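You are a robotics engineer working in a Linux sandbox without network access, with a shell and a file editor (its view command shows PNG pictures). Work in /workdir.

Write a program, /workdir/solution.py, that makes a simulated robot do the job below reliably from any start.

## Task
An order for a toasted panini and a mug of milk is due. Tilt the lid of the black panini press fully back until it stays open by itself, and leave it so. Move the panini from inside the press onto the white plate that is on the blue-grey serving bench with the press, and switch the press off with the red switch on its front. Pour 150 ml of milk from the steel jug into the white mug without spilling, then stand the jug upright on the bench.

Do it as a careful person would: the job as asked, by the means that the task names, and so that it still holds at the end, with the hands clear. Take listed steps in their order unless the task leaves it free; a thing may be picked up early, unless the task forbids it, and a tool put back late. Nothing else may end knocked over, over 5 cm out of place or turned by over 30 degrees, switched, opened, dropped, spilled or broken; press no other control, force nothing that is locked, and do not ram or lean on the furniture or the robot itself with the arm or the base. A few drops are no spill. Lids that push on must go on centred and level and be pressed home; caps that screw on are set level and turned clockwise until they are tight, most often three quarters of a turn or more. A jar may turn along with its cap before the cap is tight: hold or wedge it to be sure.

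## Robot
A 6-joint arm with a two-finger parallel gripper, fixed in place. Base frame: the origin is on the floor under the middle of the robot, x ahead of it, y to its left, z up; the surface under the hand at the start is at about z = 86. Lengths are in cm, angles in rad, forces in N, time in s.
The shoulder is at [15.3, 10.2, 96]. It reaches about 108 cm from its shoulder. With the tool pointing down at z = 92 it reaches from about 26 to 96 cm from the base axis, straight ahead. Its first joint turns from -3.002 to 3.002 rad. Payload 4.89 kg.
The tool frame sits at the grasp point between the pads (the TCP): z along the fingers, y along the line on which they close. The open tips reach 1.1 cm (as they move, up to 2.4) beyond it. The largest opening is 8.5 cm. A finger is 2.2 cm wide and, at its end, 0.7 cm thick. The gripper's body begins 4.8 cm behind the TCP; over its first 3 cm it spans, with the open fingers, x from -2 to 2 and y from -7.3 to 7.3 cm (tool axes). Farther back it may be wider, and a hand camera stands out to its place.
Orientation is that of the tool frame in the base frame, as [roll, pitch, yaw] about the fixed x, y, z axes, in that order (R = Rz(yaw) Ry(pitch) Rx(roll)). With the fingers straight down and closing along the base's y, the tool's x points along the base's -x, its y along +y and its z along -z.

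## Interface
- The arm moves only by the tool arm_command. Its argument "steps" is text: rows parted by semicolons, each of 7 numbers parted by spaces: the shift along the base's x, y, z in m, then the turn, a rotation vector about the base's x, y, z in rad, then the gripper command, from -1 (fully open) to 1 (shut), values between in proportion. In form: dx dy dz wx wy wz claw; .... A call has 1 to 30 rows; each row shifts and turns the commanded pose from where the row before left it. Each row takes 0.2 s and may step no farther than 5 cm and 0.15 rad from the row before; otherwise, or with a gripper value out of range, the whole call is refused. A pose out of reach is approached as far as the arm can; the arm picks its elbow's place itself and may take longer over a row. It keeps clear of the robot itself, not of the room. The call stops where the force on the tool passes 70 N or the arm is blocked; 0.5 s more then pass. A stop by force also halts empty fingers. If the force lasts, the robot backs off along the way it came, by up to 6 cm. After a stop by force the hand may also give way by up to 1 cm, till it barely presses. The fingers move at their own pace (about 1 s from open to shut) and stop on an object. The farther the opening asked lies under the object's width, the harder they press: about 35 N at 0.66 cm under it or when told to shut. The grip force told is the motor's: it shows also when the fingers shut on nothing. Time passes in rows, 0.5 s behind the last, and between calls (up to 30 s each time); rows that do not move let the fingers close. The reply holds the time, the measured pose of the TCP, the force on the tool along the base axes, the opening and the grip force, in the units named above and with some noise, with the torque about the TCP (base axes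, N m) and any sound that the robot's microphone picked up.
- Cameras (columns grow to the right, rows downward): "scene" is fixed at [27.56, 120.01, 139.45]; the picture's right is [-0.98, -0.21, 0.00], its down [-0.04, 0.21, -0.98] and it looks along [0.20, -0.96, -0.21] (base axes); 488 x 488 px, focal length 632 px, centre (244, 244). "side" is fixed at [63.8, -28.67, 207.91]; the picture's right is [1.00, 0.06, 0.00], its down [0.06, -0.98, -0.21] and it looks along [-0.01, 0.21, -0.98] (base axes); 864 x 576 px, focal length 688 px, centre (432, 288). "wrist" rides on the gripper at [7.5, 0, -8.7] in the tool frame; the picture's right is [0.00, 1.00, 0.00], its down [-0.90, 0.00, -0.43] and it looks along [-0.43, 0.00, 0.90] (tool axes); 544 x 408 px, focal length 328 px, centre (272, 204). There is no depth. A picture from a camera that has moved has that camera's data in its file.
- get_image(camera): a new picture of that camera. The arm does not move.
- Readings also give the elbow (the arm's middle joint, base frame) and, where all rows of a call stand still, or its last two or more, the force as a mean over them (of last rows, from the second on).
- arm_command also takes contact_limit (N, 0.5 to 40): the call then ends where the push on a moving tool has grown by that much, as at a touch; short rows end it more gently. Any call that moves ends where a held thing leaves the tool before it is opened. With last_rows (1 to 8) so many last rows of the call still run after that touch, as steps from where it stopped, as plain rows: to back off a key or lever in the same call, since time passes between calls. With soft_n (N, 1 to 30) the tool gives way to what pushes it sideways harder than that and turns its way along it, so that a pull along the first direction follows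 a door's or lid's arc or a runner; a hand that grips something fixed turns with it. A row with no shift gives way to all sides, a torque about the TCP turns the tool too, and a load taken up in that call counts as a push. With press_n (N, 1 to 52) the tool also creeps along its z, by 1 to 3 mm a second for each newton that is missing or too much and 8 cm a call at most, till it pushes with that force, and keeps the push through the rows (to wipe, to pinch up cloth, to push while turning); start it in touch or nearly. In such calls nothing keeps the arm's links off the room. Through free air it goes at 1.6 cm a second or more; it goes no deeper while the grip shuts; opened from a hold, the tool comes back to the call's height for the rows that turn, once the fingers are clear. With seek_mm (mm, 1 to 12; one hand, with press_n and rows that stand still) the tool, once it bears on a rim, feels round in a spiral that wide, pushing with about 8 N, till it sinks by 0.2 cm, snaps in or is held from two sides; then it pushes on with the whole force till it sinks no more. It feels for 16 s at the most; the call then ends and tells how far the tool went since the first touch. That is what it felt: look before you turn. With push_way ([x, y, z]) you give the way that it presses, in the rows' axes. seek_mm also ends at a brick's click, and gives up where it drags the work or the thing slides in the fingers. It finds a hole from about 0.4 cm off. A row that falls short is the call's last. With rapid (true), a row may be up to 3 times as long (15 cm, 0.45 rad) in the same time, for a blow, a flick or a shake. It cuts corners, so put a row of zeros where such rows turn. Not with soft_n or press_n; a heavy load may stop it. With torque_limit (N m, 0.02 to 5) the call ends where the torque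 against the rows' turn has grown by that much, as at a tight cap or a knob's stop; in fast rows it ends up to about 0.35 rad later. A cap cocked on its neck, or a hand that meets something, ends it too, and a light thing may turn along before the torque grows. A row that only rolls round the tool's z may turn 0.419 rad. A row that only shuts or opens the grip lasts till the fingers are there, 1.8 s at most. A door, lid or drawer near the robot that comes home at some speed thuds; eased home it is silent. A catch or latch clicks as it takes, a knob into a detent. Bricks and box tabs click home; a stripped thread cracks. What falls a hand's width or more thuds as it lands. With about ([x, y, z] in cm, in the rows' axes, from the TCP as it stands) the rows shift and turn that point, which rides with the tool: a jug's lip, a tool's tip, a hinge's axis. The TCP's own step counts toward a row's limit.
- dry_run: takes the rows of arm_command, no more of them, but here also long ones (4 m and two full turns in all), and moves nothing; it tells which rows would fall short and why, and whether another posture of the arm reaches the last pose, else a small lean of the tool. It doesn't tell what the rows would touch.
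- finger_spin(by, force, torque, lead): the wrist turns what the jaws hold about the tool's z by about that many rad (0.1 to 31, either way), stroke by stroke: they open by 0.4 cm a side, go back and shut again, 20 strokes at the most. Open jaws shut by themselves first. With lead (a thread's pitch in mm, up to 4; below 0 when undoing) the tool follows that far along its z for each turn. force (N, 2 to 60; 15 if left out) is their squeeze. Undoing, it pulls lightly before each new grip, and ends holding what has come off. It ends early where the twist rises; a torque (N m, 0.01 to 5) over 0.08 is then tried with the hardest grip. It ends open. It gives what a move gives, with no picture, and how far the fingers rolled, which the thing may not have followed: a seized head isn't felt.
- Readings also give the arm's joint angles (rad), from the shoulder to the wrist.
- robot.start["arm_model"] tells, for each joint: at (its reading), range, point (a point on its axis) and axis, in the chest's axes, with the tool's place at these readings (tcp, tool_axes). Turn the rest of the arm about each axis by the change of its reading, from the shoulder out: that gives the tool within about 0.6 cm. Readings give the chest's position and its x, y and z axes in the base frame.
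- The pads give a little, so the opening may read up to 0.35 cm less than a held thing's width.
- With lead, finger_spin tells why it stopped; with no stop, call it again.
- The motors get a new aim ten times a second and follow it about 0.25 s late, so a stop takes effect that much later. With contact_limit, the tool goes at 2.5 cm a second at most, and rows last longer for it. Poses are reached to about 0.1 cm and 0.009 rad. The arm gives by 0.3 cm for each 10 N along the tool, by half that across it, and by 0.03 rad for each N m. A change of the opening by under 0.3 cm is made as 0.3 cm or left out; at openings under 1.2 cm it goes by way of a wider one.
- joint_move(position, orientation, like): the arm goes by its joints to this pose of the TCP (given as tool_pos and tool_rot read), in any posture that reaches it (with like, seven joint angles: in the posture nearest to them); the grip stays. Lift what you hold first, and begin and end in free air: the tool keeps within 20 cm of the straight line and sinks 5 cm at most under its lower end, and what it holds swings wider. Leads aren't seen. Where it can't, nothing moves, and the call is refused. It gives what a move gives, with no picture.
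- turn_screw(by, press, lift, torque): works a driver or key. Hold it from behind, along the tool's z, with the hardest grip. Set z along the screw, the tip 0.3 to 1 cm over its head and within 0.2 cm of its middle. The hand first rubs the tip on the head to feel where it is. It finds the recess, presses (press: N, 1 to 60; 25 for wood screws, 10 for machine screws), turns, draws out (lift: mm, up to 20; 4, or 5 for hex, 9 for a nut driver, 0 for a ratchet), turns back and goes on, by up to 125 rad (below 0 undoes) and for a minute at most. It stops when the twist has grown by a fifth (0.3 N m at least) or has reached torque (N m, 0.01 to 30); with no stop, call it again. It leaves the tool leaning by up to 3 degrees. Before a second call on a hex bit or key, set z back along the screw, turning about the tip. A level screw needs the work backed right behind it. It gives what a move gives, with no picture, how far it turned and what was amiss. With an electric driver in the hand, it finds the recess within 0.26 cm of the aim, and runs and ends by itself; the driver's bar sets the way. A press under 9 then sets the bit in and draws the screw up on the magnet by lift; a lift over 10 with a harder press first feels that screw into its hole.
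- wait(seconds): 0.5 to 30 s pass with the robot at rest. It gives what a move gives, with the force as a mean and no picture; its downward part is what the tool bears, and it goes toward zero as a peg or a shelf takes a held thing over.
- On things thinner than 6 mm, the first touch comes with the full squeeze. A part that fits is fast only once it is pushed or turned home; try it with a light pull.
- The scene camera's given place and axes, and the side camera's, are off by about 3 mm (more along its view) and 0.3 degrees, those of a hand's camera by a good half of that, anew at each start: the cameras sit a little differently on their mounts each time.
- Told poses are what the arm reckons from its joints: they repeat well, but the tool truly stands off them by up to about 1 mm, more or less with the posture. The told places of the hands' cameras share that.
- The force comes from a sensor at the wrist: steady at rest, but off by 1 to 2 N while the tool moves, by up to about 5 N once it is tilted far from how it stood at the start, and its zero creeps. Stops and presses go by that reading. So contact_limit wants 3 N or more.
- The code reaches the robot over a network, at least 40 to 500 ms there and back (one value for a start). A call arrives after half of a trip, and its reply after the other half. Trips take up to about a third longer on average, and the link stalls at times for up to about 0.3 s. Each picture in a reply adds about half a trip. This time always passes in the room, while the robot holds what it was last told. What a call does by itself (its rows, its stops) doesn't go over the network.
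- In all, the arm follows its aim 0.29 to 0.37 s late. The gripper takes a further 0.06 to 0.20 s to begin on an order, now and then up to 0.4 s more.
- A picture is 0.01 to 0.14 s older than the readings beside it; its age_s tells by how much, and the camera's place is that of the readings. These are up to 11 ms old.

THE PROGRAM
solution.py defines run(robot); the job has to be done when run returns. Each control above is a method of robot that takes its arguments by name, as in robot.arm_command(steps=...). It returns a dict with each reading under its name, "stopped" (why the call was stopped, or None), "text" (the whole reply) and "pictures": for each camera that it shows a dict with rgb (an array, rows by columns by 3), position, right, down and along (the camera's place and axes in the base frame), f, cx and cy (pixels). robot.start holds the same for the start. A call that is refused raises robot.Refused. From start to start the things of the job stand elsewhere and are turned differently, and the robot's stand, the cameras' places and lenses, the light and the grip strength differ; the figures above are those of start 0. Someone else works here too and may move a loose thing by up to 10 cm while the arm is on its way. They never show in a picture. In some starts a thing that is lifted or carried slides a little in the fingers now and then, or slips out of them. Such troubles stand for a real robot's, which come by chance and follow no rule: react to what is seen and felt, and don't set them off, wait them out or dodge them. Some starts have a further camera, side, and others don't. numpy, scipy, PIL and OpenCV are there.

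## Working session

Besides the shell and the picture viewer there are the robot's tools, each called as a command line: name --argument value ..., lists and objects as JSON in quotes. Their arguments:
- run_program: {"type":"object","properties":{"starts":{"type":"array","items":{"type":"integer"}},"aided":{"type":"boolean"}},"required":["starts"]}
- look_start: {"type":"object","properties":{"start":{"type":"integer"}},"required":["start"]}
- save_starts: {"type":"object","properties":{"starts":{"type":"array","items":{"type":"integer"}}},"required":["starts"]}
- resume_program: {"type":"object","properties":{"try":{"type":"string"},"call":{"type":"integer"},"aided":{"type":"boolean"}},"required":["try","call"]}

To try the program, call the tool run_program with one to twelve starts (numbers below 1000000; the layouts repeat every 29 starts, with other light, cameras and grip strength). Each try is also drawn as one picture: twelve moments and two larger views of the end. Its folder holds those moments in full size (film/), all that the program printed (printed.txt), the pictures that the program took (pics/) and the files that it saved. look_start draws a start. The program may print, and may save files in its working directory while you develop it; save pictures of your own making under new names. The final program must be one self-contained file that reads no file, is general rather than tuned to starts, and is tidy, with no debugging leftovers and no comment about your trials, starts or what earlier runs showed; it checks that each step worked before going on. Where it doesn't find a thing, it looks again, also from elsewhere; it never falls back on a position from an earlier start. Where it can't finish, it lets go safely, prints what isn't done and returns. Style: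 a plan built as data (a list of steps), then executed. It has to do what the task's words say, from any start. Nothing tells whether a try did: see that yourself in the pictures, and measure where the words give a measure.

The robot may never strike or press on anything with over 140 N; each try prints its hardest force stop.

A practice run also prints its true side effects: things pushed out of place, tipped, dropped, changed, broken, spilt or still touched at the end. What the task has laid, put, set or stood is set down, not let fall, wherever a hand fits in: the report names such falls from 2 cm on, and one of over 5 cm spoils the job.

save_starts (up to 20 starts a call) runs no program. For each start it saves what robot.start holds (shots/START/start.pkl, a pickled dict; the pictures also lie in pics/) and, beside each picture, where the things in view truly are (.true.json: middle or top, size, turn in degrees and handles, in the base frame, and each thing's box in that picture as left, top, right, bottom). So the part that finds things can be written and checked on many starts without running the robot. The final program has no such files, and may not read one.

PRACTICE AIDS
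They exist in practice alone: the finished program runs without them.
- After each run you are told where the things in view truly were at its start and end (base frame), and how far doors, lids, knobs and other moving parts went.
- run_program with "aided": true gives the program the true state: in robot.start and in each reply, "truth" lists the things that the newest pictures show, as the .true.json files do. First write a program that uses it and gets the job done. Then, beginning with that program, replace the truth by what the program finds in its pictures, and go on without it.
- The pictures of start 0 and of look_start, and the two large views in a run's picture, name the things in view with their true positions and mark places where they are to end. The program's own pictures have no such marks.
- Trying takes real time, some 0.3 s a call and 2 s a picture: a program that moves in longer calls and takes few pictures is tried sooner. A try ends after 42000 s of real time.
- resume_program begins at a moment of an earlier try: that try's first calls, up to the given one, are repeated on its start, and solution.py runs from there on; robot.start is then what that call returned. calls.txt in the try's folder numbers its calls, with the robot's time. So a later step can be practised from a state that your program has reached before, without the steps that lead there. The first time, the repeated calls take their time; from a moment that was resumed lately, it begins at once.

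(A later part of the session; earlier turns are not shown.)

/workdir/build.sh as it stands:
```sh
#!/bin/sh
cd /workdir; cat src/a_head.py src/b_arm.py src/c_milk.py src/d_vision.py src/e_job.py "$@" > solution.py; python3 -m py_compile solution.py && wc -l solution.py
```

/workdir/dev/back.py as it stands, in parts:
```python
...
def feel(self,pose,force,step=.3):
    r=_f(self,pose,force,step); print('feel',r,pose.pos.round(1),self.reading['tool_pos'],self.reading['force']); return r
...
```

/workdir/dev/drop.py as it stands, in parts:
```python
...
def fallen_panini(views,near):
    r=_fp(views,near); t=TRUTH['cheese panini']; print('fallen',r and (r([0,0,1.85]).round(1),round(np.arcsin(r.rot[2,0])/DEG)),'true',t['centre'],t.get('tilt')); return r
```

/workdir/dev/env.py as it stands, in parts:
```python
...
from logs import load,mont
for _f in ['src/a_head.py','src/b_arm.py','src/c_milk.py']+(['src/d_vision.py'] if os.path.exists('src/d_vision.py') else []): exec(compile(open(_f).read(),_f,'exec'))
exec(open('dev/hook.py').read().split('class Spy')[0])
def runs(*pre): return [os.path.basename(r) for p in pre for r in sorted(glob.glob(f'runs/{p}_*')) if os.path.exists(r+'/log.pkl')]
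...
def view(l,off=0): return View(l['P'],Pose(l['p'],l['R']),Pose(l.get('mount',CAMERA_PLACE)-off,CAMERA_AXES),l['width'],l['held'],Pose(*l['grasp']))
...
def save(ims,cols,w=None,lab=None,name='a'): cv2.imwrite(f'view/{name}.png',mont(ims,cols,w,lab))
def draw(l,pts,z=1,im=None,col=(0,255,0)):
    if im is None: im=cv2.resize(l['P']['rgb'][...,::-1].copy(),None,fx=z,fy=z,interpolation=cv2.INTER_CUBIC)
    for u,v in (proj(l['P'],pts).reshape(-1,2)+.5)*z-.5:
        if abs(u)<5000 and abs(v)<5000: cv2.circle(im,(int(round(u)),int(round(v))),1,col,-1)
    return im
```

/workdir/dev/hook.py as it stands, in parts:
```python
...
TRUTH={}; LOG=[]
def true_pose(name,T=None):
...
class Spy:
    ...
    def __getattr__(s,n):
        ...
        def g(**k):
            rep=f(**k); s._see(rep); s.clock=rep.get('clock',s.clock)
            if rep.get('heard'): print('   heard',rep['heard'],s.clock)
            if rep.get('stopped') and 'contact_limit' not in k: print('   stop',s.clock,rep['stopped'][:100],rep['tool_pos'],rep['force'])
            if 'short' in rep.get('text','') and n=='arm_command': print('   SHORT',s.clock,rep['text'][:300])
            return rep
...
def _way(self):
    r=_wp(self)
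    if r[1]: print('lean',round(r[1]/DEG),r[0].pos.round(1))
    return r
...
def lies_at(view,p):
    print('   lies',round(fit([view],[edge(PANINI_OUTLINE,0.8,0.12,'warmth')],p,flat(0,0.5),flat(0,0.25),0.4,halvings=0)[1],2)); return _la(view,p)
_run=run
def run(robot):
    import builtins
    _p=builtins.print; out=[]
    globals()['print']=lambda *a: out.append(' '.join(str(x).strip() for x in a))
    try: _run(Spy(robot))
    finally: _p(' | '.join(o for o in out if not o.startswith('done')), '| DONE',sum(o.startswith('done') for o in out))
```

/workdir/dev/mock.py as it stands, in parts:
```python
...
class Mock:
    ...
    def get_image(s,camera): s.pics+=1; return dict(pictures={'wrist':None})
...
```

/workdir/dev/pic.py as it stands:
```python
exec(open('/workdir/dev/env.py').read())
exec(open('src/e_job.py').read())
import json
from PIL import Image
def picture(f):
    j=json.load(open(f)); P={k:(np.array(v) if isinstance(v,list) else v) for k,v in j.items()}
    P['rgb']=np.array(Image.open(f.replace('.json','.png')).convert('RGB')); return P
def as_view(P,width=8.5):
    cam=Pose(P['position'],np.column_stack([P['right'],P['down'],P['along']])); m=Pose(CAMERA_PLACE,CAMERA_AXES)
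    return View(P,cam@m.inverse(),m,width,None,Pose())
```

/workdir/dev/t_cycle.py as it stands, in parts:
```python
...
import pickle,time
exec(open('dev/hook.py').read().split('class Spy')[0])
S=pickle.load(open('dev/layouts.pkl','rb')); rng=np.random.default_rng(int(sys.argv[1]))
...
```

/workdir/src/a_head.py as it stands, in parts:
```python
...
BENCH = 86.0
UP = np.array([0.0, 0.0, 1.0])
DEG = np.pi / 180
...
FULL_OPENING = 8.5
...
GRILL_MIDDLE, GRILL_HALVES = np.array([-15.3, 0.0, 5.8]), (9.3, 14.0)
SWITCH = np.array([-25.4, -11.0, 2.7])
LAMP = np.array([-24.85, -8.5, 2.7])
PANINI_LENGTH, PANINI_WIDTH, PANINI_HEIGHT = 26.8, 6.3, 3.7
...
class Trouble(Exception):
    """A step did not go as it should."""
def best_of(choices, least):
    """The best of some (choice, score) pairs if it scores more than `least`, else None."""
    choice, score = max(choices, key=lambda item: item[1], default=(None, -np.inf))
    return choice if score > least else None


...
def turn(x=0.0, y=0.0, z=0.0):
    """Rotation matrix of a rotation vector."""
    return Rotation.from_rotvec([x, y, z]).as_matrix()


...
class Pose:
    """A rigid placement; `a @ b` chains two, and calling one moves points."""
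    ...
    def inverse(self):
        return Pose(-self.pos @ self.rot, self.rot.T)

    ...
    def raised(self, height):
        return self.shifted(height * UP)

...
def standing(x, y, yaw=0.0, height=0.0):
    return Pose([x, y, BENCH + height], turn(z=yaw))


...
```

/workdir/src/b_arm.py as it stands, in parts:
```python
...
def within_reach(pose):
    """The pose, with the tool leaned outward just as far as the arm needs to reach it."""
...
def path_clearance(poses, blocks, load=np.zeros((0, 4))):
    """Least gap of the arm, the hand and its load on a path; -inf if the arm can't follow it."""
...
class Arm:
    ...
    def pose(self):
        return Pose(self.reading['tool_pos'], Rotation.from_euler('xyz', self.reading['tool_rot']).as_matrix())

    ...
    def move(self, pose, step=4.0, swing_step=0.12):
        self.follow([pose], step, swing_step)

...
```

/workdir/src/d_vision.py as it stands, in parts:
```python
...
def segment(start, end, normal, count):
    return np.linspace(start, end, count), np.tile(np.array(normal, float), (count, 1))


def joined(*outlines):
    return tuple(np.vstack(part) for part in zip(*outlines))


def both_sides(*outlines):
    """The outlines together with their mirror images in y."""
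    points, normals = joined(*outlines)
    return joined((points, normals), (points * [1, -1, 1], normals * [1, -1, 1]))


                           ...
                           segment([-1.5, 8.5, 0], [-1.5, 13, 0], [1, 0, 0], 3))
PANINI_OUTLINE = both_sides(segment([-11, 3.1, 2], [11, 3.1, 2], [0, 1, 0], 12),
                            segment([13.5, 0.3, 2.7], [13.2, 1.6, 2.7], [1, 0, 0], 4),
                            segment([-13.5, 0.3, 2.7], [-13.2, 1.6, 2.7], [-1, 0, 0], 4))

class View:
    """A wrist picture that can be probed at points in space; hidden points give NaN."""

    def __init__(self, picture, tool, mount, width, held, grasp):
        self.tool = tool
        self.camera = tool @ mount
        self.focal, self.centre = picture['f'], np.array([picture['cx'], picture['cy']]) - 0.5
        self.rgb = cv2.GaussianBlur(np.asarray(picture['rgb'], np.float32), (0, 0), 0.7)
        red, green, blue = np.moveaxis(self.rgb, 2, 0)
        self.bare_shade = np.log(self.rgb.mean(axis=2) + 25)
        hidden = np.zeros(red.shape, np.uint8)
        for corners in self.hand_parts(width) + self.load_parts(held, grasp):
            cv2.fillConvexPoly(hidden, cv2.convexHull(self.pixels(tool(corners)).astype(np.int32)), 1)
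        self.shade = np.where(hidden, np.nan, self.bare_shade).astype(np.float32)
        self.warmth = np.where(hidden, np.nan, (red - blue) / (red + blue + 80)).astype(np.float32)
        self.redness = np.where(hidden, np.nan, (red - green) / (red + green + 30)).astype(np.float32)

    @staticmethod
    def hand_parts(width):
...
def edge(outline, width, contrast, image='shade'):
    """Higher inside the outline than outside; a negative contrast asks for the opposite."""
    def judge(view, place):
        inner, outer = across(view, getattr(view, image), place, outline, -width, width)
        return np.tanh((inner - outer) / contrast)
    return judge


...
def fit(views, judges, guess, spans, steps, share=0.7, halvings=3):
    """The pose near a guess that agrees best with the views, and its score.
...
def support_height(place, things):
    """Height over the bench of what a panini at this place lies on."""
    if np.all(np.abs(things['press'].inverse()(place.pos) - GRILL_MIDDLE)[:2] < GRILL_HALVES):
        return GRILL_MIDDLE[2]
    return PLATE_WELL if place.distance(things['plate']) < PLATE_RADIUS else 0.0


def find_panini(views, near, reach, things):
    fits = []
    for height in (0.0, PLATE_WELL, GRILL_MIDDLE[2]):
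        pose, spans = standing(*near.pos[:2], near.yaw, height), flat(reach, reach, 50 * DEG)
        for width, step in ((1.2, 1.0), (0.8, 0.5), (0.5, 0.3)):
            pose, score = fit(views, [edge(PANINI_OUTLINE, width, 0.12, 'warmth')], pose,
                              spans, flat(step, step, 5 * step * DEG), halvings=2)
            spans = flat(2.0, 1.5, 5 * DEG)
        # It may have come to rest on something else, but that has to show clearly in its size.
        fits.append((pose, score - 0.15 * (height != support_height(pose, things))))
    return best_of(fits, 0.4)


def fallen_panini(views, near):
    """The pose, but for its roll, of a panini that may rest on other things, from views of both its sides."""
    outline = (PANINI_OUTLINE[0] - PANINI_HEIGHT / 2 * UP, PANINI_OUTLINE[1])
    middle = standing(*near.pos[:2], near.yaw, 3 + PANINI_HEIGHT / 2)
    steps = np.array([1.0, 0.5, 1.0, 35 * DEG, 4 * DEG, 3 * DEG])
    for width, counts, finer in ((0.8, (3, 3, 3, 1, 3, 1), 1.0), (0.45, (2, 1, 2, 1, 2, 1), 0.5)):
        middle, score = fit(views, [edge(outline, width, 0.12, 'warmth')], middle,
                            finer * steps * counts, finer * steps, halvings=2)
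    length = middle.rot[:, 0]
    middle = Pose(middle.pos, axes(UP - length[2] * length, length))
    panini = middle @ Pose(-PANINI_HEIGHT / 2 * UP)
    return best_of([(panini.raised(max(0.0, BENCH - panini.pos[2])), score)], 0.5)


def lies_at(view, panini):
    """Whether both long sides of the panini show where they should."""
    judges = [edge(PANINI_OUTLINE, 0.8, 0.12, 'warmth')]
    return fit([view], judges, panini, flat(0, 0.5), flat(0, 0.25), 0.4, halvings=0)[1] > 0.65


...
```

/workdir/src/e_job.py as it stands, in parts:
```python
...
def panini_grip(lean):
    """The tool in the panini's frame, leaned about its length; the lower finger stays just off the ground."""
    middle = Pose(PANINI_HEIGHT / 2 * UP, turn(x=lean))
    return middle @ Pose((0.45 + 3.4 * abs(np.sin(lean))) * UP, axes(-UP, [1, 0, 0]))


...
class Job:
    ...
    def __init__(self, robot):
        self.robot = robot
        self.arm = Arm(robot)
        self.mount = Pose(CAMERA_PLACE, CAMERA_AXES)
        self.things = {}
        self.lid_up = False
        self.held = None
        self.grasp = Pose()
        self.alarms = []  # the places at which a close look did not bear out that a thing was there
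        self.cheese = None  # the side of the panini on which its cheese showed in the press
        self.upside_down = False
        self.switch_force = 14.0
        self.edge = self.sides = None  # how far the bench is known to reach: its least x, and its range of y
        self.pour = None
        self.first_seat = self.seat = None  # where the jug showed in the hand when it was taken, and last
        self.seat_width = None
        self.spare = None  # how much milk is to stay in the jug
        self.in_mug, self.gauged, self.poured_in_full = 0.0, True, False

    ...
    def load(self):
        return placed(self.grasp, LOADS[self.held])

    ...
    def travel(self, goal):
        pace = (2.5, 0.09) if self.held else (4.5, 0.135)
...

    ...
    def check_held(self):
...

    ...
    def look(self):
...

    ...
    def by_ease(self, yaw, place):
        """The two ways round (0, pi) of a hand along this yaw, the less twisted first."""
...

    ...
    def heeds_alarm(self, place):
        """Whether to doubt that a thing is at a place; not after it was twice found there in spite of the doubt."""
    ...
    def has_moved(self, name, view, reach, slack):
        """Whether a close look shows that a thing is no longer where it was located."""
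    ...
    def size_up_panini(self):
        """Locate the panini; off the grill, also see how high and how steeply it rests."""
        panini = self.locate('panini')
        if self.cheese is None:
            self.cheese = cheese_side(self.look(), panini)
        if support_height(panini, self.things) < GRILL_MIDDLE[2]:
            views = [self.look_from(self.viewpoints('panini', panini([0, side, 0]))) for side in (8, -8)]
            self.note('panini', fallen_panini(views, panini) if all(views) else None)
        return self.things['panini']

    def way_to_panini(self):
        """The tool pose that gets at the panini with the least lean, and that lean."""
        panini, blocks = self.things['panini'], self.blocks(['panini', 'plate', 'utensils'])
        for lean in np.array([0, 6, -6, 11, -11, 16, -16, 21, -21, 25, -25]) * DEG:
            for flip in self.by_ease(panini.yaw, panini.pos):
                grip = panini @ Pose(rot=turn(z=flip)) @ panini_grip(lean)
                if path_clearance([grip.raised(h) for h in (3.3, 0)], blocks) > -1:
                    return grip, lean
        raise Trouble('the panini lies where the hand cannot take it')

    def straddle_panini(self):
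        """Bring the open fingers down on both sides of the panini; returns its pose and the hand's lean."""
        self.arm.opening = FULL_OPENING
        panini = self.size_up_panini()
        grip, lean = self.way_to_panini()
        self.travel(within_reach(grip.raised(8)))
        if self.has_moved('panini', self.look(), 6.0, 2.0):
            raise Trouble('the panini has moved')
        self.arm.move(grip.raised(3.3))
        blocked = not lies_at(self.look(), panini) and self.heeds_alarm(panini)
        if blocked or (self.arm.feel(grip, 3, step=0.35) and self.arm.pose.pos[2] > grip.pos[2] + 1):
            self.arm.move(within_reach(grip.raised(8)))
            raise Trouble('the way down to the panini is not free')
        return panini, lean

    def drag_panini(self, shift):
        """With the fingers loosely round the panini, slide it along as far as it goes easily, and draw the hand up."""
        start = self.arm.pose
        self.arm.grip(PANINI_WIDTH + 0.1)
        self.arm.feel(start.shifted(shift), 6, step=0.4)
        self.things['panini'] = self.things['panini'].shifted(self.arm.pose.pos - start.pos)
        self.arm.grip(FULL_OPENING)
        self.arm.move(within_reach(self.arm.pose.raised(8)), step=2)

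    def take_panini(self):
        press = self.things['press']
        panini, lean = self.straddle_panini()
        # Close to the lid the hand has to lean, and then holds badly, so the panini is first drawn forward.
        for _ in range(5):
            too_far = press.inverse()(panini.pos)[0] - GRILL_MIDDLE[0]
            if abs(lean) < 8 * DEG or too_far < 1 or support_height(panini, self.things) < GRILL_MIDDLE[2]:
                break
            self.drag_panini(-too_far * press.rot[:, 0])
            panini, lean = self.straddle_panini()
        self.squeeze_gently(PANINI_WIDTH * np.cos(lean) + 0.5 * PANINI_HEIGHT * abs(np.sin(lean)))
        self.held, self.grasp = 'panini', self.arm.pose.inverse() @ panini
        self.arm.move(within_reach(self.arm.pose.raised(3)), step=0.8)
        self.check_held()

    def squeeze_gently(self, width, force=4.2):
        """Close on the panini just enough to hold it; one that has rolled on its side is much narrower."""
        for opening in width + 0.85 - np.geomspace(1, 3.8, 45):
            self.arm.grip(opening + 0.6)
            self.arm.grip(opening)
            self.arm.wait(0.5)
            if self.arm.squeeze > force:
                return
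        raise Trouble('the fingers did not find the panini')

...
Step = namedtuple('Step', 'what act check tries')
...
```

```bash
cd /workdir && cat > dev/t_fall2.py <<'EOF'
exec(open('/workdir/dev/pic.py').read())
cases=[]
for r in runs(*os.environ.get('RUNS','054').split()):
    L=load(r); seen=set()
    for i,l in enumerate(L[:-1]):
        if l['tag'].startswith('size_up') and L[i+1]['tag'].startswith('size_up') and L[i-1]['tag'].startswith('locate:panini'):
            t=l['truth']['cheese panini']; key=tuple(np.round(t['centre'],0))
            if sum(k==key for k in seen)<1 or r.endswith('150'): cases.append((r[-3:]+':%d'%i,L[i-1],l,L[i+1],t)); seen.add(key)
if __name__=='__main__':
    ims=[];labs=[]
    for name,a,b,c,t in cases:
        near=Pose(*b['things']['panini']); out=[]
        for vs in ((b,c),(a,b,c)):
            r=fallen_panini([view(v) for v in vs],near)
            out.append('None' if r is None else '%s p%d'%((r([0,0,1.85])-t['centre']).round(1),np.arcsin(r.rot[2,0])/DEG))
        print(name,'z',t['centre'][2],'tilt',t['tilt'],'flat',(near([0,0,1.85])-t['centre']).round(1),' | '.join(out))
        if name in sys.argv:
            for v in (a,b,c): ims.append(draw(v,r(PANINI_OUTLINE[0]))); labs.append(name)
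    if ims: save(ims,3,400,labs)
EOF
python3 dev/t_fall2.py 150:17 150:18 150:16 | cut -c1-150
```

```text
140:17 z 88.7 tilt 46 flat [ 0.1 -0.4 -0.9] [-0.1 -0.1 -0.3] p2 | [-0.1  1.3  0.9] p-1
140:23 z 88.7 tilt 46 flat [-0.  -0.4 -0.9] [-0.   1.4  1. ] p-1 | [-0.1  1.6  0.9] p-3
140:55 z 90.3 tilt 45 flat [-0.1 -0.6 -0.7] [0.1 1.9 1.2] p-10 | [-0.2  0.5 -0.2] p-9
144:21 z 89.4 tilt 0 flat [-0.3 -0.6  0.2] [-0.6 -1.   0.4] p3 | [-0.5 -0.9  0.5] p2
148:18 z 88.7 tilt 44 flat [ 0.2 -0.2 -0.9] [ 0.3  0.5 -0.6] p-7 | [ 0.4  0.5 -0.6] p-7
150:17 z 89.5 tilt 1 flat [-0.3  0.4 -1.7] [ 0.4 -0.4  2.3] p-8 | [ 0.2 -0.4  2.3] p-8
150:23 z 89.5 tilt 1 flat [ 0.1 -1.7  4.1] [ 0.7 -0.2  3.6] p-14 | [ 0.1 -0.3  3.7] p-13
150:29 z 89.5 tilt 1 flat [ 0.  -1.8  4.1] [ 0.8 -0.3  3.8] p-13 | [-0.2 -0.4  1.1] p-4
150:35 z 89.4 tilt 0 flat [ 0.1 -1.6  4.2] [-0.2  0.   0.5] p-5 | [-0.2 -0.1  0.5] p-3
150:41 z 89.4 tilt 0 flat [ 0.1 -1.6  4.2] [-0.2  0.1  0.5] p-5 | [ 0.2 -0.4  4.1] p-12
151:21 z 89.4 tilt 10 flat [-0.3  0.1 -1.6] [ 0.4 -0.   0.2] p9 | [-0.6 -0.4  0.7] p6
152:18 z 88.5 tilt 35 flat [-0.3 -0.1 -0.7] [-0.2 -0.2  0. ] p0 | [-0.1 -0.2 -0.1] p0
152:25 z 88.8 tilt 49 flat [-0.3 -0.6 -1. ] [-0.2 -0.2 -0.1] p0 | [-0.2 -0.2 -0.1] p-1
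152:49 z 88.8 tilt 51 flat [-0.2 -0.6 -1. ] [-0.1 -0.1 -0.1] p0 | [-0.  -0.1 -0.1] p-1
152:61 z 88.6 tilt 43 flat [-0.3 -0.2 -0.8] [-0.1 -0.1 -0.1] p0 | [-0.1 -0.1 -0.1] p0
153:17 z 87.8 tilt 0 flat [0.1 0.1 0. ] [ 0.  -0.1  0. ] p-1 | [ 0.  -0.1  0. ] p0
154:17 z 87.9 tilt 0 flat [-0.1 -0.1 -0.1] [-0.2 -0.4  0.1] p2 | [-0.1 -0.4  0.1] p2
155:17 z 89.1 tilt 11 flat [ 0.  -0.8  0.5] [-0.1 -0.2  0.1] p-6 | [-0.1 -0.1  0. ] p-7
156:18 z 88.5 tilt 142 flat [-0.2 -0.3 -0.7] [-0.2  0.2 -0.5] p-3 | [-0.2  0.1 -0.4] p-2
156:24 z 88.6 tilt 140 flat [ 0.1 -0.3 -0.8] [-0.2  0.2 -0.5] p-3 | [-0.1  0.2 -0.6] p-3
156:36 z 88.6 tilt 140 flat [ 0.1 -0.3 -0.8] [-0.1  0.2 -0.4] p-4 | [-0.2  0.2 -0.6] p-4
156:48 z 88.5 tilt 142 flat [ 0.1 -0.3 -0.7] [-0.2  0.1 -0.3] p-2 | [-0.2  0.1 -0.4] p-2
156:78 z 88.6 tilt 140 flat [-0.1 -0.3 -0.8] [-0.2  0.2 -0.4] p-3 | [-0.2  0.2 -0.5] p-3
```

```bash
cd /workdir && python3 dev/t_fall2.py 150:23 140:23 >/dev/null
```

```text
(no output)
```

View /workdir/view/a.png

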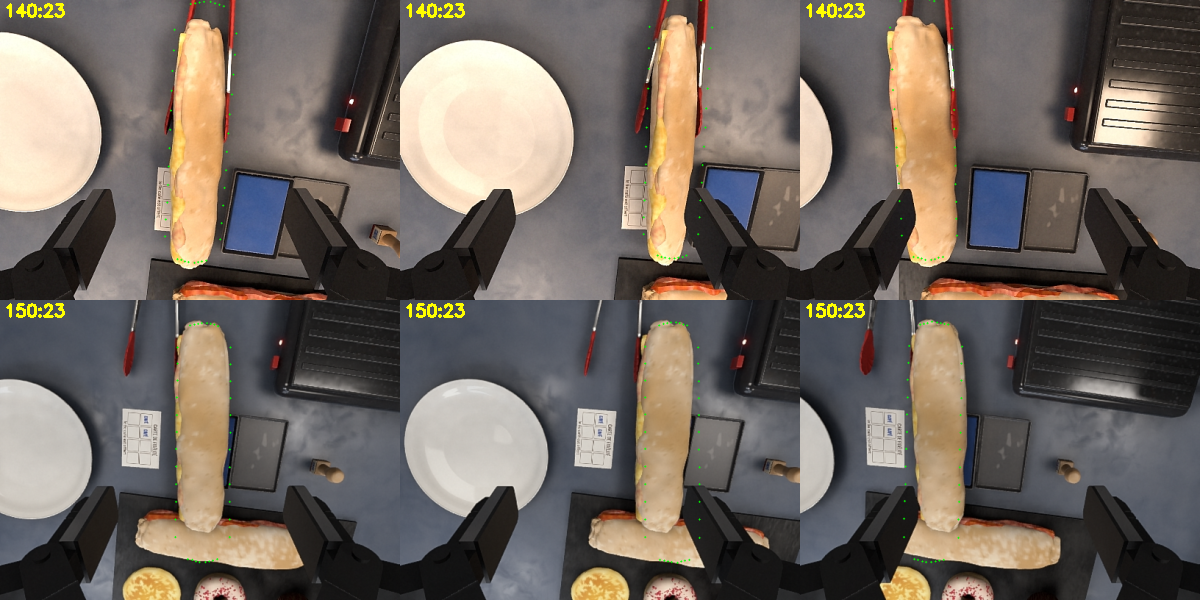

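```bash
cd /workdir && python3 - <<'EOF'
def edit(p,pairs):
    s=open(p).read()
    for a,b in pairs:
        assert s.count(a)>=1,a
        s=s.replace(a,b)
    open(p,'w').write(s)
edit('src/d_vision.py',[
("""        self.redness = np.where(hidden, np.nan, (red - green) / (red + green + 30)).astype(np.float32)
""","""        self.redness = np.where(hidden, np.nan, (red - green) / (red + green + 30)).astype(np.float32)
        self.crust = self.warmth - 2 * (self.redness - 0.22).clip(0)
"""),
("0.12, 'warmth')","0.12, 'crust')"),
])
edit('dev/hook.py',[("0.12,'warmth')","0.12,'crust')")])
EOF
grep -n "'crust'" src/*.py | cut -c1-110; python3 dev/t_fall2.py | cut -c1-150 | head -12; RUNS=054 python3 - <<'EOF'
__name__='x'
exec(open('/workdir/dev/t_fall2.py').read())
# variants: sides only in the fine stage, and priors
def variant(views,near,wz,wp,ends,widths):
    pts=PANINI_OUTLINE[0]-PANINI_HEIGHT/2*UP; side=np.abs(PANINI_OUTLINE[1][:,1])>.5
    outline=(pts,PANINI_OUTLINE[1]); sides=(pts[side],PANINI_OUTLINE[1][side])
    fits=[]
    for h in np.arange(0,5.1,1.0):
        m=standing(*near.pos[:2],near.yaw,h+1.85)
        m,s=fit(views,[edge(outline,widths[0],.12,'crust')],m,(3,1.5,0,35*DEG,8*DEG,3*DEG),(1,.5,0,35*DEG,4*DEG,3*DEG),halvings=1)
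        o=outline if ends else sides
        m,s=fit(views,[edge(o,widths[1],.12,'crust')],m,(0,.3,.25,15*DEG,2*DEG,1.5*DEG),(0,.15,.25,15*DEG,2*DEG,1.5*DEG),halvings=1)
        fits.append((m,s-wz*h-wp*abs(m.rot[2,0])/DEG))
    return best_of(fits,0.2)
for args in ((0,0,True,(.8,.45)),(0.02,0,True,(.8,.45)),(0,0,False,(.8,.4)),(0.015,0.002,False,(.8,.4))):
    e=[]
    for name,a,b,c,t in cases:
        m=variant([view(b),view(c)],Pose(*b['things']['panini']),*args); e.append([m.pos[2]-t['centre'][2],np.arcsin(m.rot[2,0])/DEG])
    e=np.array(e); print(args,'z',e[:,0].round(1).tolist(),'p',e[:,1].round().astype(int).tolist())
EOF
```

```text
src/d_vision.py:312:            pose, score = fit(views, [edge(PANINI_OUTLINE, width, 0.12, 'crust')], pose,
src/d_vision.py:326:        middle, score = fit(views, [edge(outline, width, 0.12, 'crust')], middle,
src/d_vision.py:336:    judges = [edge(PANINI_OUTLINE, 0.8, 0.12, 'crust')]
140:17 z 88.7 tilt 46 flat [ 0.1 -0.4 -0.9] [-0.1 -0.2 -0.3] p1 | [-0.  -0.3 -0.1] p3
140:23 z 88.7 tilt 46 flat [-0.  -0.4 -0.9] [-0.1 -0.2 -0.1] p2 | [-0.2 -0.1 -0.5] p0
140:55 z 90.3 tilt 45 flat [-0.1 -0.6 -0.7] [-0.2 -0.2  0. ] p-1 | [-0.2 -0.3  0.1] p-1
144:21 z 89.4 tilt 0 flat [-0.3 -0.6  0.2] [-0.6 -1.   0.5] p2 | [-0.6 -1.1  0.5] p3
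148:18 z 88.7 tilt 44 flat [ 0.2 -0.2 -0.9] [ 0.2 -0.3 -0.2] p0 | [ 0.2 -0.3  0. ] p0
150:17 z 89.5 tilt 1 flat [-0.3  0.4 -1.7] [ 0.4 -0.4  2.2] p-8 | [ 0.3 -0.4  2.2] p-8
150:23 z 89.5 tilt 1 flat [ 0.1 -1.7  4.1] [-0.1 -0.3  0.7] p-3 | [-0.2  0.3  1.3] p-11
150:29 z 89.5 tilt 1 flat [ 0.  -1.8  4.1] [ 0.8 -0.3  3.8] p-13 | [-0.7 -0.   3.8] p-16
150:35 z 89.4 tilt 0 flat [ 0.1 -1.6  4.2] [-0.  -0.4  0.7] p0 | [-0.  -0.4  0.7] p0
150:41 z 89.4 tilt 0 flat [ 0.1 -1.6  4.2] [-0.  -0.4  0.7] p0 | [-0.2 -0.1  1.3] p-6
151:21 z 89.4 tilt 10 flat [-0.3  0.1 -1.6] [ 0.4 -0.   0.2] p9 | [-0.6 -0.4  0.7] p6
152:18 z 88.5 tilt 35 flat [-0.3 -0.1 -0.7] [-0.2 -0.2  0. ] p0 | [-0.1 -0.2 -0.1] p0
(0, 0, True, (0.8, 0.45)) z [-0.1, -0.1, 0.1, -0.8, -0.4, 1.9, 0.9, 0.6, 0.8, 0.8, -0.1, -0.1, -0.1, -0.1, 0.1, 0.0, 0.1, 0.3, -0.3, -0.3, -0.1, -0.0, -0.2] p [4, 4, -2, -11, -1, -9, 2, -4, 2, 2, 9, 0, -1, -1, 1, -1, 1, -9, 0, 0, 0, 1, 0]
(0.02, 0, True, (0.8, 0.45)) z [-0.1, -0.1, -0.1, -1.1, -0.4, 1.7, -0.2, 0.6, 0.8, 0.8, -0.1, -0.1, -0.1, -0.1, -0.2, 0.0, 0.1, 0.1, -0.3, -0.3, -0.4, -0.2, -0.2] p [4, 4, -3, -11, -1, -11, 8, -4, 2, 2, 9, 0, -1, -1, 0, -1, 1, -9, 0, 0, -1, 0, 0]
(0, 0, False, (0.8, 0.4)) z [0.2, 0.4, 0.5, -0.5, -0.1, 0.1, -0.2, 0.5, 0.2, 0.4, 0.4, 0.1, 0.3, 0.2, 0.5, 0.0, 0.3, 0.4, 0.1, -0.3, 0.1, 0.2, -0.1] p [2, 3, -4, -10, 0, 0, 5, -2, 2, 2, 9, 0, -3, -2, -4, -2, 3, -8, 0, 3, -1, 0, -1]
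(0.015, 0.002, False, (0.8, 0.4)) z [0.2, 0.4, 0.5, -0.5, -0.1, 0.1, -0.2, 0.5, 0.2, 0.4, 0.4, 0.1, 0.3, 0.2, 0.5, 0.0, 0.3, 0.4, -0.2, -0.3, -0.3, -0.2, -0.2] p [2, 3, -4, -10, 0, 0, 5, -2, 2, 2, 9, 0, -3, -2, -4, -2, 3, -8, 0, 3, 0, 2, -1]
```

```bash
cd /workdir && python3 - <<'EOF'
def edit(p,pairs):
    s=open(p).read()
    for a,b in pairs:
        assert s.count(a)==1,a
        s=s.replace(a,b)
    open(p,'w').write(s)
def between(p,a,b,new):
    s=open(p).read(); i=s.index(a); j=s.index(b,i); open(p,'w').write(s[:i]+new+s[j:])
between('src/d_vision.py','PANINI_OUTLINE = ','\n\nclass View','''PANINI_SIDES = both_sides(segment([-11, 3.1, 2], [11, 3.1, 2], [0, 1, 0], 12))
PANINI_OUTLINE = joined(PANINI_SIDES, both_sides(segment([13.5, 0.3, 2.7], [13.2, 1.6, 2.7], [1, 0, 0], 4),
                                                 segment([-13.5, 0.3, 2.7], [-13.2, 1.6, 2.7], [-1, 0, 0], 4)))
''')
between('src/d_vision.py','def fallen_panini','def lies_at','''def fallen_panini(views, near):
    """Where a panini is that may rest on other things, from views of both its sides; its slant is left out."""
    half = PANINI_HEIGHT / 2
    whole, sides = ([edge((points - half * UP, normals), width, 0.12, 'crust')]
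                    for (points, normals), width in ((PANINI_OUTLINE, 0.8), (PANINI_SIDES, 0.4)))
    steps = (0, 0.15, 0.25, 15 * DEG, 2 * DEG, 1.5 * DEG)
    fits = []
    for height in range(6):
        middle, _ = fit(views, whole, standing(*near.pos[:2], near.yaw, height + half),
                        (3, 1.5, 0, 35 * DEG, 8 * DEG, 3 * DEG), (1, 0.5, 0, 35 * DEG, 4 * DEG, 3 * DEG), halvings=1)
        middle, score = fit(views, sides, middle, steps, steps, halvings=1)
        fits.append((standing(*middle.pos[:2], middle.yaw, max(0.0, middle.pos[2] - half - BENCH)), score))
    return best_of(fits, 0.4)


''')
edit('src/a_head.py',[("SWITCH = ","CLEAR_OF_FRONT = -31.5  # the x at which a panini on the bench leaves room for a finger behind it\nSWITCH = ")])
edit('src/e_job.py',[("off the grill, also see how high and how steeply it rests.","off the grill, also see how high it rests."),
("        self.upside_down = False\n        self.switch_force","        self.upside_down = False\n        self.failed_lifts = 0\n        self.switch_force")])
between('src/e_job.py','    def way_to_panini','    def drag_panini','''    def way_to_panini(self):
        """The tool pose that gets at the panini most squarely, with its lean and its distance from the middle."""
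        panini, blocks = self.things['panini'], self.blocks(['panini', 'plate', 'utensils'])
        options = product((0, 6, -6, 11, -11, 16, -16, 21, -21, 25, -25), (0, 4, -4, 7, -7, 10, -10))
        for degrees, along in sorted(options, key=lambda option: abs(option[0]) + 3 * abs(option[1])):
            for flip in self.by_ease(panini.yaw, panini.pos):
                grip = panini @ Pose([along, 0, 0], turn(z=flip)) @ panini_grip(degrees * DEG)
                if path_clearance([grip.raised(h) for h in (3.3, 0)], blocks) > -1:
                    return grip, abs(degrees * DEG), abs(along)
        raise Trouble('the panini lies where the hand cannot take it')

    def straddle_panini(self):
        """Bring the open fingers down on both sides of the panini; returns its pose, and how askew the hand is."""
        self.arm.opening = FULL_OPENING
        panini = self.size_up_panini()
        grip, lean, along = self.way_to_panini()
        self.travel(within_reach(grip.raised(8)))
        if self.has_moved('panini', self.look(), 6.0, 2.0):
            raise Trouble('the panini has moved')
        self.arm.move(grip.raised(3.3))
        blocked = not lies_at(self.look(), panini) and self.heeds_alarm(panini)
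        if blocked or (self.arm.feel(grip, 3, step=0.35) and self.arm.pose.pos[2] > grip.pos[2] + 1):
            self.arm.move(within_reach(grip.raised(8)))
            raise Trouble('the way down to the panini is not free')
        return panini, lean, along

''')
between('src/e_job.py','    def take_panini','    def squeeze_gently','''    def take_panini(self):
        press = self.things['press']
        panini, lean, along = self.straddle_panini()
        # Close to the lid or to the press's front the hand holds badly, so the panini is first drawn forward.
        for _ in range(5):
            on_grill = support_height(panini, self.things) == GRILL_MIDDLE[2]
            too_far = press.inverse()(panini.pos)[0] - (GRILL_MIDDLE[0] if on_grill else CLEAR_OF_FRONT)
            if too_far < 1 or (lean < 8 * DEG and along == 0):
                break
            self.drag_panini(-min(too_far, 5.0) * press.rot[:, 0])
            panini, lean, along = self.straddle_panini()
        force = np.interp(self.failed_lifts, [1, 4], [4.2, 16.0])
        self.squeeze_gently(PANINI_WIDTH * np.cos(lean) + 0.5 * PANINI_HEIGHT * np.sin(lean), force)
        self.held, self.grasp = 'panini', self.arm.pose.inverse() @ panini
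        self.failed_lifts += 1
        self.arm.move(within_reach(self.arm.pose.raised(3)), step=0.8)
        self.check_held()
        self.failed_lifts = 0

''')
edit('dev/hook.py',[("if r[1]: print('lean',round(r[1]/DEG),r[0].pos.round(1))","if r[1] or r[2]: print('lean',round(r[1]/DEG),r[2],r[0].pos.round(1))"),
("print('   stop',s.clock,rep['stopped'][:100],rep['tool_pos'],rep['force'])","print('   stop',rep['stopped'][11:40],np.round(rep['tool_pos']))"),
("o for o in out if not o.startswith('done')","o.replace('move the panini onto the plate:','P:').replace('; the commanded pose is now the measured one','') for o in out if not o.startswith('done')")])
EOF
cat > dev/rfall.py <<'EOF'

def setup(job):
    job.robot.get_image(camera='scene'); job.robot.get_image(camera='wrist')
    job.lid_up=True; job.cheese=0
    job.things.update({k:v for k in ('press','plate','mug','jug','panini') if (v:=true_pose(k)) is not None})
    p=job.things['panini']; job.things['panini']=standing(*p.pos[:2],p.yaw); job.failed_lifts=1
lies_at=_la
_fp=fallen_panini
def fallen_panini(views,near):
    r=_fp(views,near); t=TRUTH['cheese panini']; print('fallen',r and (r([0,0,1.85])-t['centre']).round(1),t['centre'],t.get('tilt')); return r
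PLAN=[Step('setup',setup,None,1),PLAN[3]._replace(tries=7)]
EOF
./build.sh dev/hook.py dev/rfall.py; for s in 140 155 156; do echo -n "$s: "; python3 - <<EOF
L=[l.split() for l in open('/workdir/runs/054_start$s/calls.txt') if l[0].isdigit()]
i=[k for k in range(1,len(L)-1) if L[k][3]=='get_image' and L[k+1][3]=='get_image' and L[k-2][3]=='wait' and k>40][0]
print([' '.join(l) for l in L[i-1:i+7]])
EOF
done
```

```text
1682 solution.py
140: ['56 86.9 s arm_command', '57 87.0 s get_image', '58 87.2 s get_image', '59 89.3 s wait', '60 90.6 s arm_command', '61 91.9 s arm_command', '62 93.2 s arm_command', '63 96.8 s arm_command']
155: ['56 92.2 s arm_command', '57 92.4 s get_image', '58 92.7 s get_image', '59 94.9 s wait', '60 96.3 s arm_command', '61 97.7 s arm_command', '62 99.0 s arm_command', '63 102.4 s arm_command']
156: ['56 83.4 s arm_command', '57 83.5 s get_image', '58 83.6 s get_image', '59 85.7 s wait', '60 87.2 s arm_command', '61 88.4 s arm_command', '62 89.7 s arm_command', '63 93.2 s arm_command']
```

resume_program --try "054_start155" --call 62 --aided true

```text
start 155: the program ran to its end; ended at 296 s after 146 calls; force stops 0; side effects: none; picture: runs/055_start155/film.png
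truly, at the start (base frame, cm): panini press lid middle [90.4, -12.0, 97.9], turned to 11.5 degrees (shut 0.0, open 100.0); cheese panini middle [88.0, -12.0, 93.6], turned 0.0 degrees; side plate middle [46.1, -38.7, 87.0], turned 106.0 degrees; panini press switch middle [77.9, -23.0, 88.7], turned to 7.0 degrees (shut -7.0, open 7.0); steel milk jug middle [42.0, 13.9, 91.5], turned 156.0 degrees; mug middle [43.8, -16.6, 90.7], turned -57.0 degrees; serving bench top [70.0, -63.3, 86.0], turned -90.0 degrees
truly, at the end (base frame, cm): panini press lid middle [107.8, -12.0, 106.1], turned to 100.0 degrees (shut 0.0, open 100.0); cheese panini middle [46.1, -38.7, 89.7], turned 19.0 degrees; side plate middle [46.1, -38.7, 87.0], turned 106.0 degrees; panini press switch middle [77.9, -23.0, 88.7], turned to 7.0 degrees (shut -7.0, open 7.0); steel milk jug middle [42.0, 13.9, 91.5], turned 156.0 degrees; mug middle [43.8, -16.6, 90.7], turned -57.0 degrees; serving bench top [70.0, -63.3, 86.0], turned -90.0 degrees; loyalty card middle [61.5, -35.5, 86.0], turned -87.0 degrees; ink pad middle [74.6, -35.6, 86.8], turned -89.0 degrees; pancake middle [65.5, -60.5, 87.0]; tongs middle [64.0, -13.6, 87.5], turned -90.0 degrees; ham panini middle [76.5, -49.3, 88.1]; raspberry doughnut middle [76.5, -58.9, 87.9]; walnut brownie middle [65.0, -72.7, 87.9]
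truly, parts that move: panini press lid turns from 0 (shut) to 100 (open) degrees: 11.5 at the start, 11.5 to 100 on the way, 100 at the end; panini press switch turns from -7 (shut) to 7 (open) degrees: 7 at the start, 7 to 7 on the way, 7 at the end; spray bottle trigger turns from 0 (shut) to 20 (open) degrees: -0 at the start, -0 to -0 on the way, -0 at the end
fallen [-0.1 -0.3  0.3] [74.8, -27.5, 89.1] 11 | lean 6 0 [ 74.6 -27.8  90.2] | P: the panini has moved | fallen [-0.2 -0.2  0.2] [74.8, -27.5, 89.1] 11 | lean 6 0 [ 74.6 -27.7  90.1] | P: the panini has moved | fallen [-0.1 -0.8  0.2] [74.8, -27.5, 89.1] 11 | lean 6 0 [ 74.7 -28.3  90.2] | P: the way down to the panini is not free | fallen [-0.1 -0.2  0.2] [74.8, -27.5, 89.1] 11 | lean 0 4 [ 75.1 -31.7  89.8] | fallen [-0.2 -0.8  0.2] [72.6, -27.1, 89.1] 8 | P: the panini has moved | fallen [-0.2 -0.3  0.4] [72.6, -27.1, 89.1] 8 | P: the panini has moved | fallen [-0.2  0.1  0.4] [72.6, -27.1, 89.1] 8 |  squeeze_gently 229.2 (6.33, 4.5) | stop row 4: the held thing left th [ 72. -27.  93.] | P: a move was stopped: stopped in row 4: the held thing left the tool | fallen [-0.1 -0.3  0.5] [72.4, -27.1, 89.0] 8 |  squeeze_gently 277.5 (6.25, 8.9) | The mug holds about 0 ml. | DONE 2
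```

resume_program --try "054_start156" --call 62 --aided true

```text
start 156: the program ran to its end; ended at 297 s after 184 calls; force stops 0; side effects: cheese panini tipped; picture: runs/056_start156/film.png
truly, at the start (base frame, cm): panini press lid middle [90.4, -12.0, 97.9], turned to 11.5 degrees (shut 0.0, open 100.0); cheese panini middle [88.0, -12.0, 93.6], turned 0.0 degrees; side plate middle [38.7, -32.9, 87.0], turned -1.0 degrees; panini press switch middle [77.9, -23.0, 88.7], turned to 7.0 degrees (shut -7.0, open 7.0); steel milk jug middle [47.2, 15.5, 91.5], turned -147.0 degrees; mug middle [42.4, -4.4, 90.7], turned -96.0 degrees; serving bench top [70.0, -63.3, 86.0], turned -90.0 degrees
truly, at the end (base frame, cm): panini press lid middle [107.8, -12.0, 106.1], turned to 100.0 degrees (shut 0.0, open 100.0); cheese panini middle [36.9, -33.6, 89.7], turned -156.0 degrees; side plate middle [38.7, -32.9, 87.0], turned -1.0 degrees; panini press switch middle [77.9, -23.0, 88.7], turned to 7.0 degrees (shut -7.0, open 7.0); steel milk jug middle [47.2, 15.5, 91.5], turned -147.0 degrees; mug middle [42.4, -4.4, 90.7], turned -96.0 degrees; serving bench top [70.0, -63.3, 86.0], turned -90.0 degrees; loyalty card middle [61.7, -35.7, 86.0], turned -89.0 degrees; tongs middle [63.9, -13.6, 87.5], turned -91.0 degrees; ink pad middle [75.0, -35.6, 86.8], turned -90.0 degrees; pancake middle [65.5, -60.5, 87.0]
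truly, parts that move: panini press lid turns from 0 (shut) to 100 (open) degrees: 11.5 at the start, 11.5 to 100 on the way, 100 at the end; panini press switch turns from -7 (shut) to 7 (open) degrees: 7 at the start, 7 to 7 on the way, 7 at the end; spray bottle trigger turns from 0 (shut) to 20 (open) degrees: -0 at the start, -0 to -0 on the way, -0 at the end
fallen [-0.1 -0.5 -0.1] [61.1, -31.8, 88.5] 142 |  squeeze_gently 161.2 (5.68, 4.3) | stop row 3: the held thing left th [ 61. -32.  91.] | P: a move was stopped: stopped in row 3: the held thing left the tool | fallen [-0.1 -0.5 -0.2] [61.1, -31.8, 88.5] 143 |  squeeze_gently 278.3 (5.08, 9.2) | The mug holds about 0 ml. | DONE 2
```

resume_program --try "054_start140" --call 62 --aided true

```text
start 140: the program ran to its end; ended at 542 s after 390 calls; force stops 0; side effects: none; picture: runs/057_start140/film.png
truly, at the start (base frame, cm): panini press lid middle [90.4, -2.0, 97.9], turned to 11.5 degrees (shut 0.0, open 100.0); cheese panini middle [88.0, -2.0, 93.6], turned 0.0 degrees; side plate middle [42.2, -18.7, 87.0], turned -50.0 degrees; panini press switch middle [77.9, -13.0, 88.7], turned to 7.0 degrees (shut -7.0, open 7.0); steel milk jug middle [32.0, 23.2, 91.5], turned 73.0 degrees; mug middle [53.2, 5.1, 90.7], turned 108.0 degrees; serving bench top [70.0, -53.3, 86.0], turned -90.0 degrees
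truly, at the end (base frame, cm): panini press lid middle [107.8, -2.0, 106.1], turned to 100.0 degrees (shut 0.0, open 100.0); cheese panini middle [42.1, -18.6, 89.7], turned 8.0 degrees; side plate middle [42.1, -18.8, 87.0], turned -49.0 degrees; panini press switch middle [77.9, -13.0, 88.7], turned to 7.0 degrees (shut -7.0, open 7.0); steel milk jug middle [32.0, 23.2, 91.5], turned 73.0 degrees; mug middle [53.2, 5.1, 90.7], turned 108.0 degrees; serving bench top [70.0, -53.3, 86.0], turned -90.0 degrees; loyalty card middle [61.5, -25.5, 86.0], turned -87.0 degrees; tongs middle [64.0, -3.4, 87.5], turned -89.0 degrees; ink pad middle [75.0, -25.5, 86.8], turned -90.0 degrees; ham panini middle [76.5, -39.3, 88.1]; pancake middle [65.5, -50.5, 87.0]
truly, parts that move: panini press lid turns from 0 (shut) to 100 (open) degrees: 11.5 at the start, 11.5 to 100 on the way, 100 at the end; panini press switch turns from -7 (shut) to 7 (open) degrees: 7 at the start, 7 to 7 on the way, 7 at the end; spray bottle trigger turns from 0 (shut) to 20 (open) degrees: -0 at the start, -0 to -0 on the way, -0 at the end
fallen [-0.3  1.   0.9] [63.5, -18.6, 88.7] 46 | stop row 1: the held thing left th [ 63. -18.  91.] |  squeeze_gently 226.6 (4.6, 6.0) | stop row 4: the held thing left th [ 63. -18.  93.] | P: a move was stopped: stopped in row 4: the held thing left the tool | fallen [-0.1  0.1  0.6] [63.8, -18.5, 88.7] 46 |  squeeze_gently 351.1 (5.0, 10.3) | stop row 4: the held thing left th [ 64. -18.  93.] | P: a move was stopped: stopped in row 4: the held thing left the tool | fallen [ 0.1 -0.6  0.4] [63.6, -18.4, 88.7] 46 | P: the panini has moved | fallen [-0.1 -0.4  0.9] [63.6, -18.4, 88.7] 46 |  squeeze_gently 491.3 (5.0, 15.6) | stop row 11: the held thing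 left t [ 44. -19. 101.] | P: a move was stopped: stopped in row 11: the held thing left the tool | fallen [-0.2 -0.3  0.7] [44.5, -19.2, 89.7] 1 |  squeeze_gently 525.2 (6.29, 4.4) | The mug holds about 0 ml. | DONE 2
```

```bash
cd /workdir && cat build.sh && wc -l src/*.py final_v*.py solution.py && ls && ls dev
```

```text
#!/bin/sh
cd /workdir; cat src/a_head.py src/b_arm.py src/c_milk.py src/d_vision.py src/e_job.py "$@" > solution.py; python3 -m py_compile solution.py && wc -l solution.py
   136 src/a_head.py
   193 src/b_arm.py
    43 src/c_milk.py
   423 src/d_vision.py
   795 src/e_job.py
  1435 final_v1.py
  1489 final_v2.py
  1544 final_v3.py
  1682 solution.py
  7740 total
__pycache__
build.sh
dev
final_v1.py
final_v2.py
final_v3.py
mont.py
pics
runs
shots
showlog.py
solution.py
src
start0
summ.py
tools.py
view
back.py
base.py
collect.py
d_vision_v3.py
drop.py
dump.py
e1.py
e10.py
e11.py
e2.py
e3.py
e4.py
e5.py
e6.py
e7.py
e8.py
e9.py
env.py
fake.py
flip1.py
flip2.py
hook.py
kin.py
layouts.pkl
lean.py
logs.py
mock.py
new0.pkl
new1.pkl
off.pkl
pic.py
r178.py
reg.pkl
rfall.py
slid.pkl
slid_env.py
slid_set.py
slip.py
soft.py
stub_vision.py
t_169.py
t_178.py
t_178b.py
t_back.py
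t_back2.py
t_cal.py
t_cheese.py
t_cycle.py
t_fall.py
t_fall2.py
t_find.py
t_fing.py
t_fing2.py
t_hand.py
t_level.py
t_lid.py
t_m.py
t_mug.py
t_new.py
t_new2.py
t_new3.py
t_new4.py
t_pan.py
t_place.py
t_place2.py
t_press.py
t_press2.py
t_prof.py
t_reg.py
t_reg2.py
t_rim.py
t_show.py
t_show2.py
t_swing.py
t_turn.py
t_w.py
t_wall.py
```

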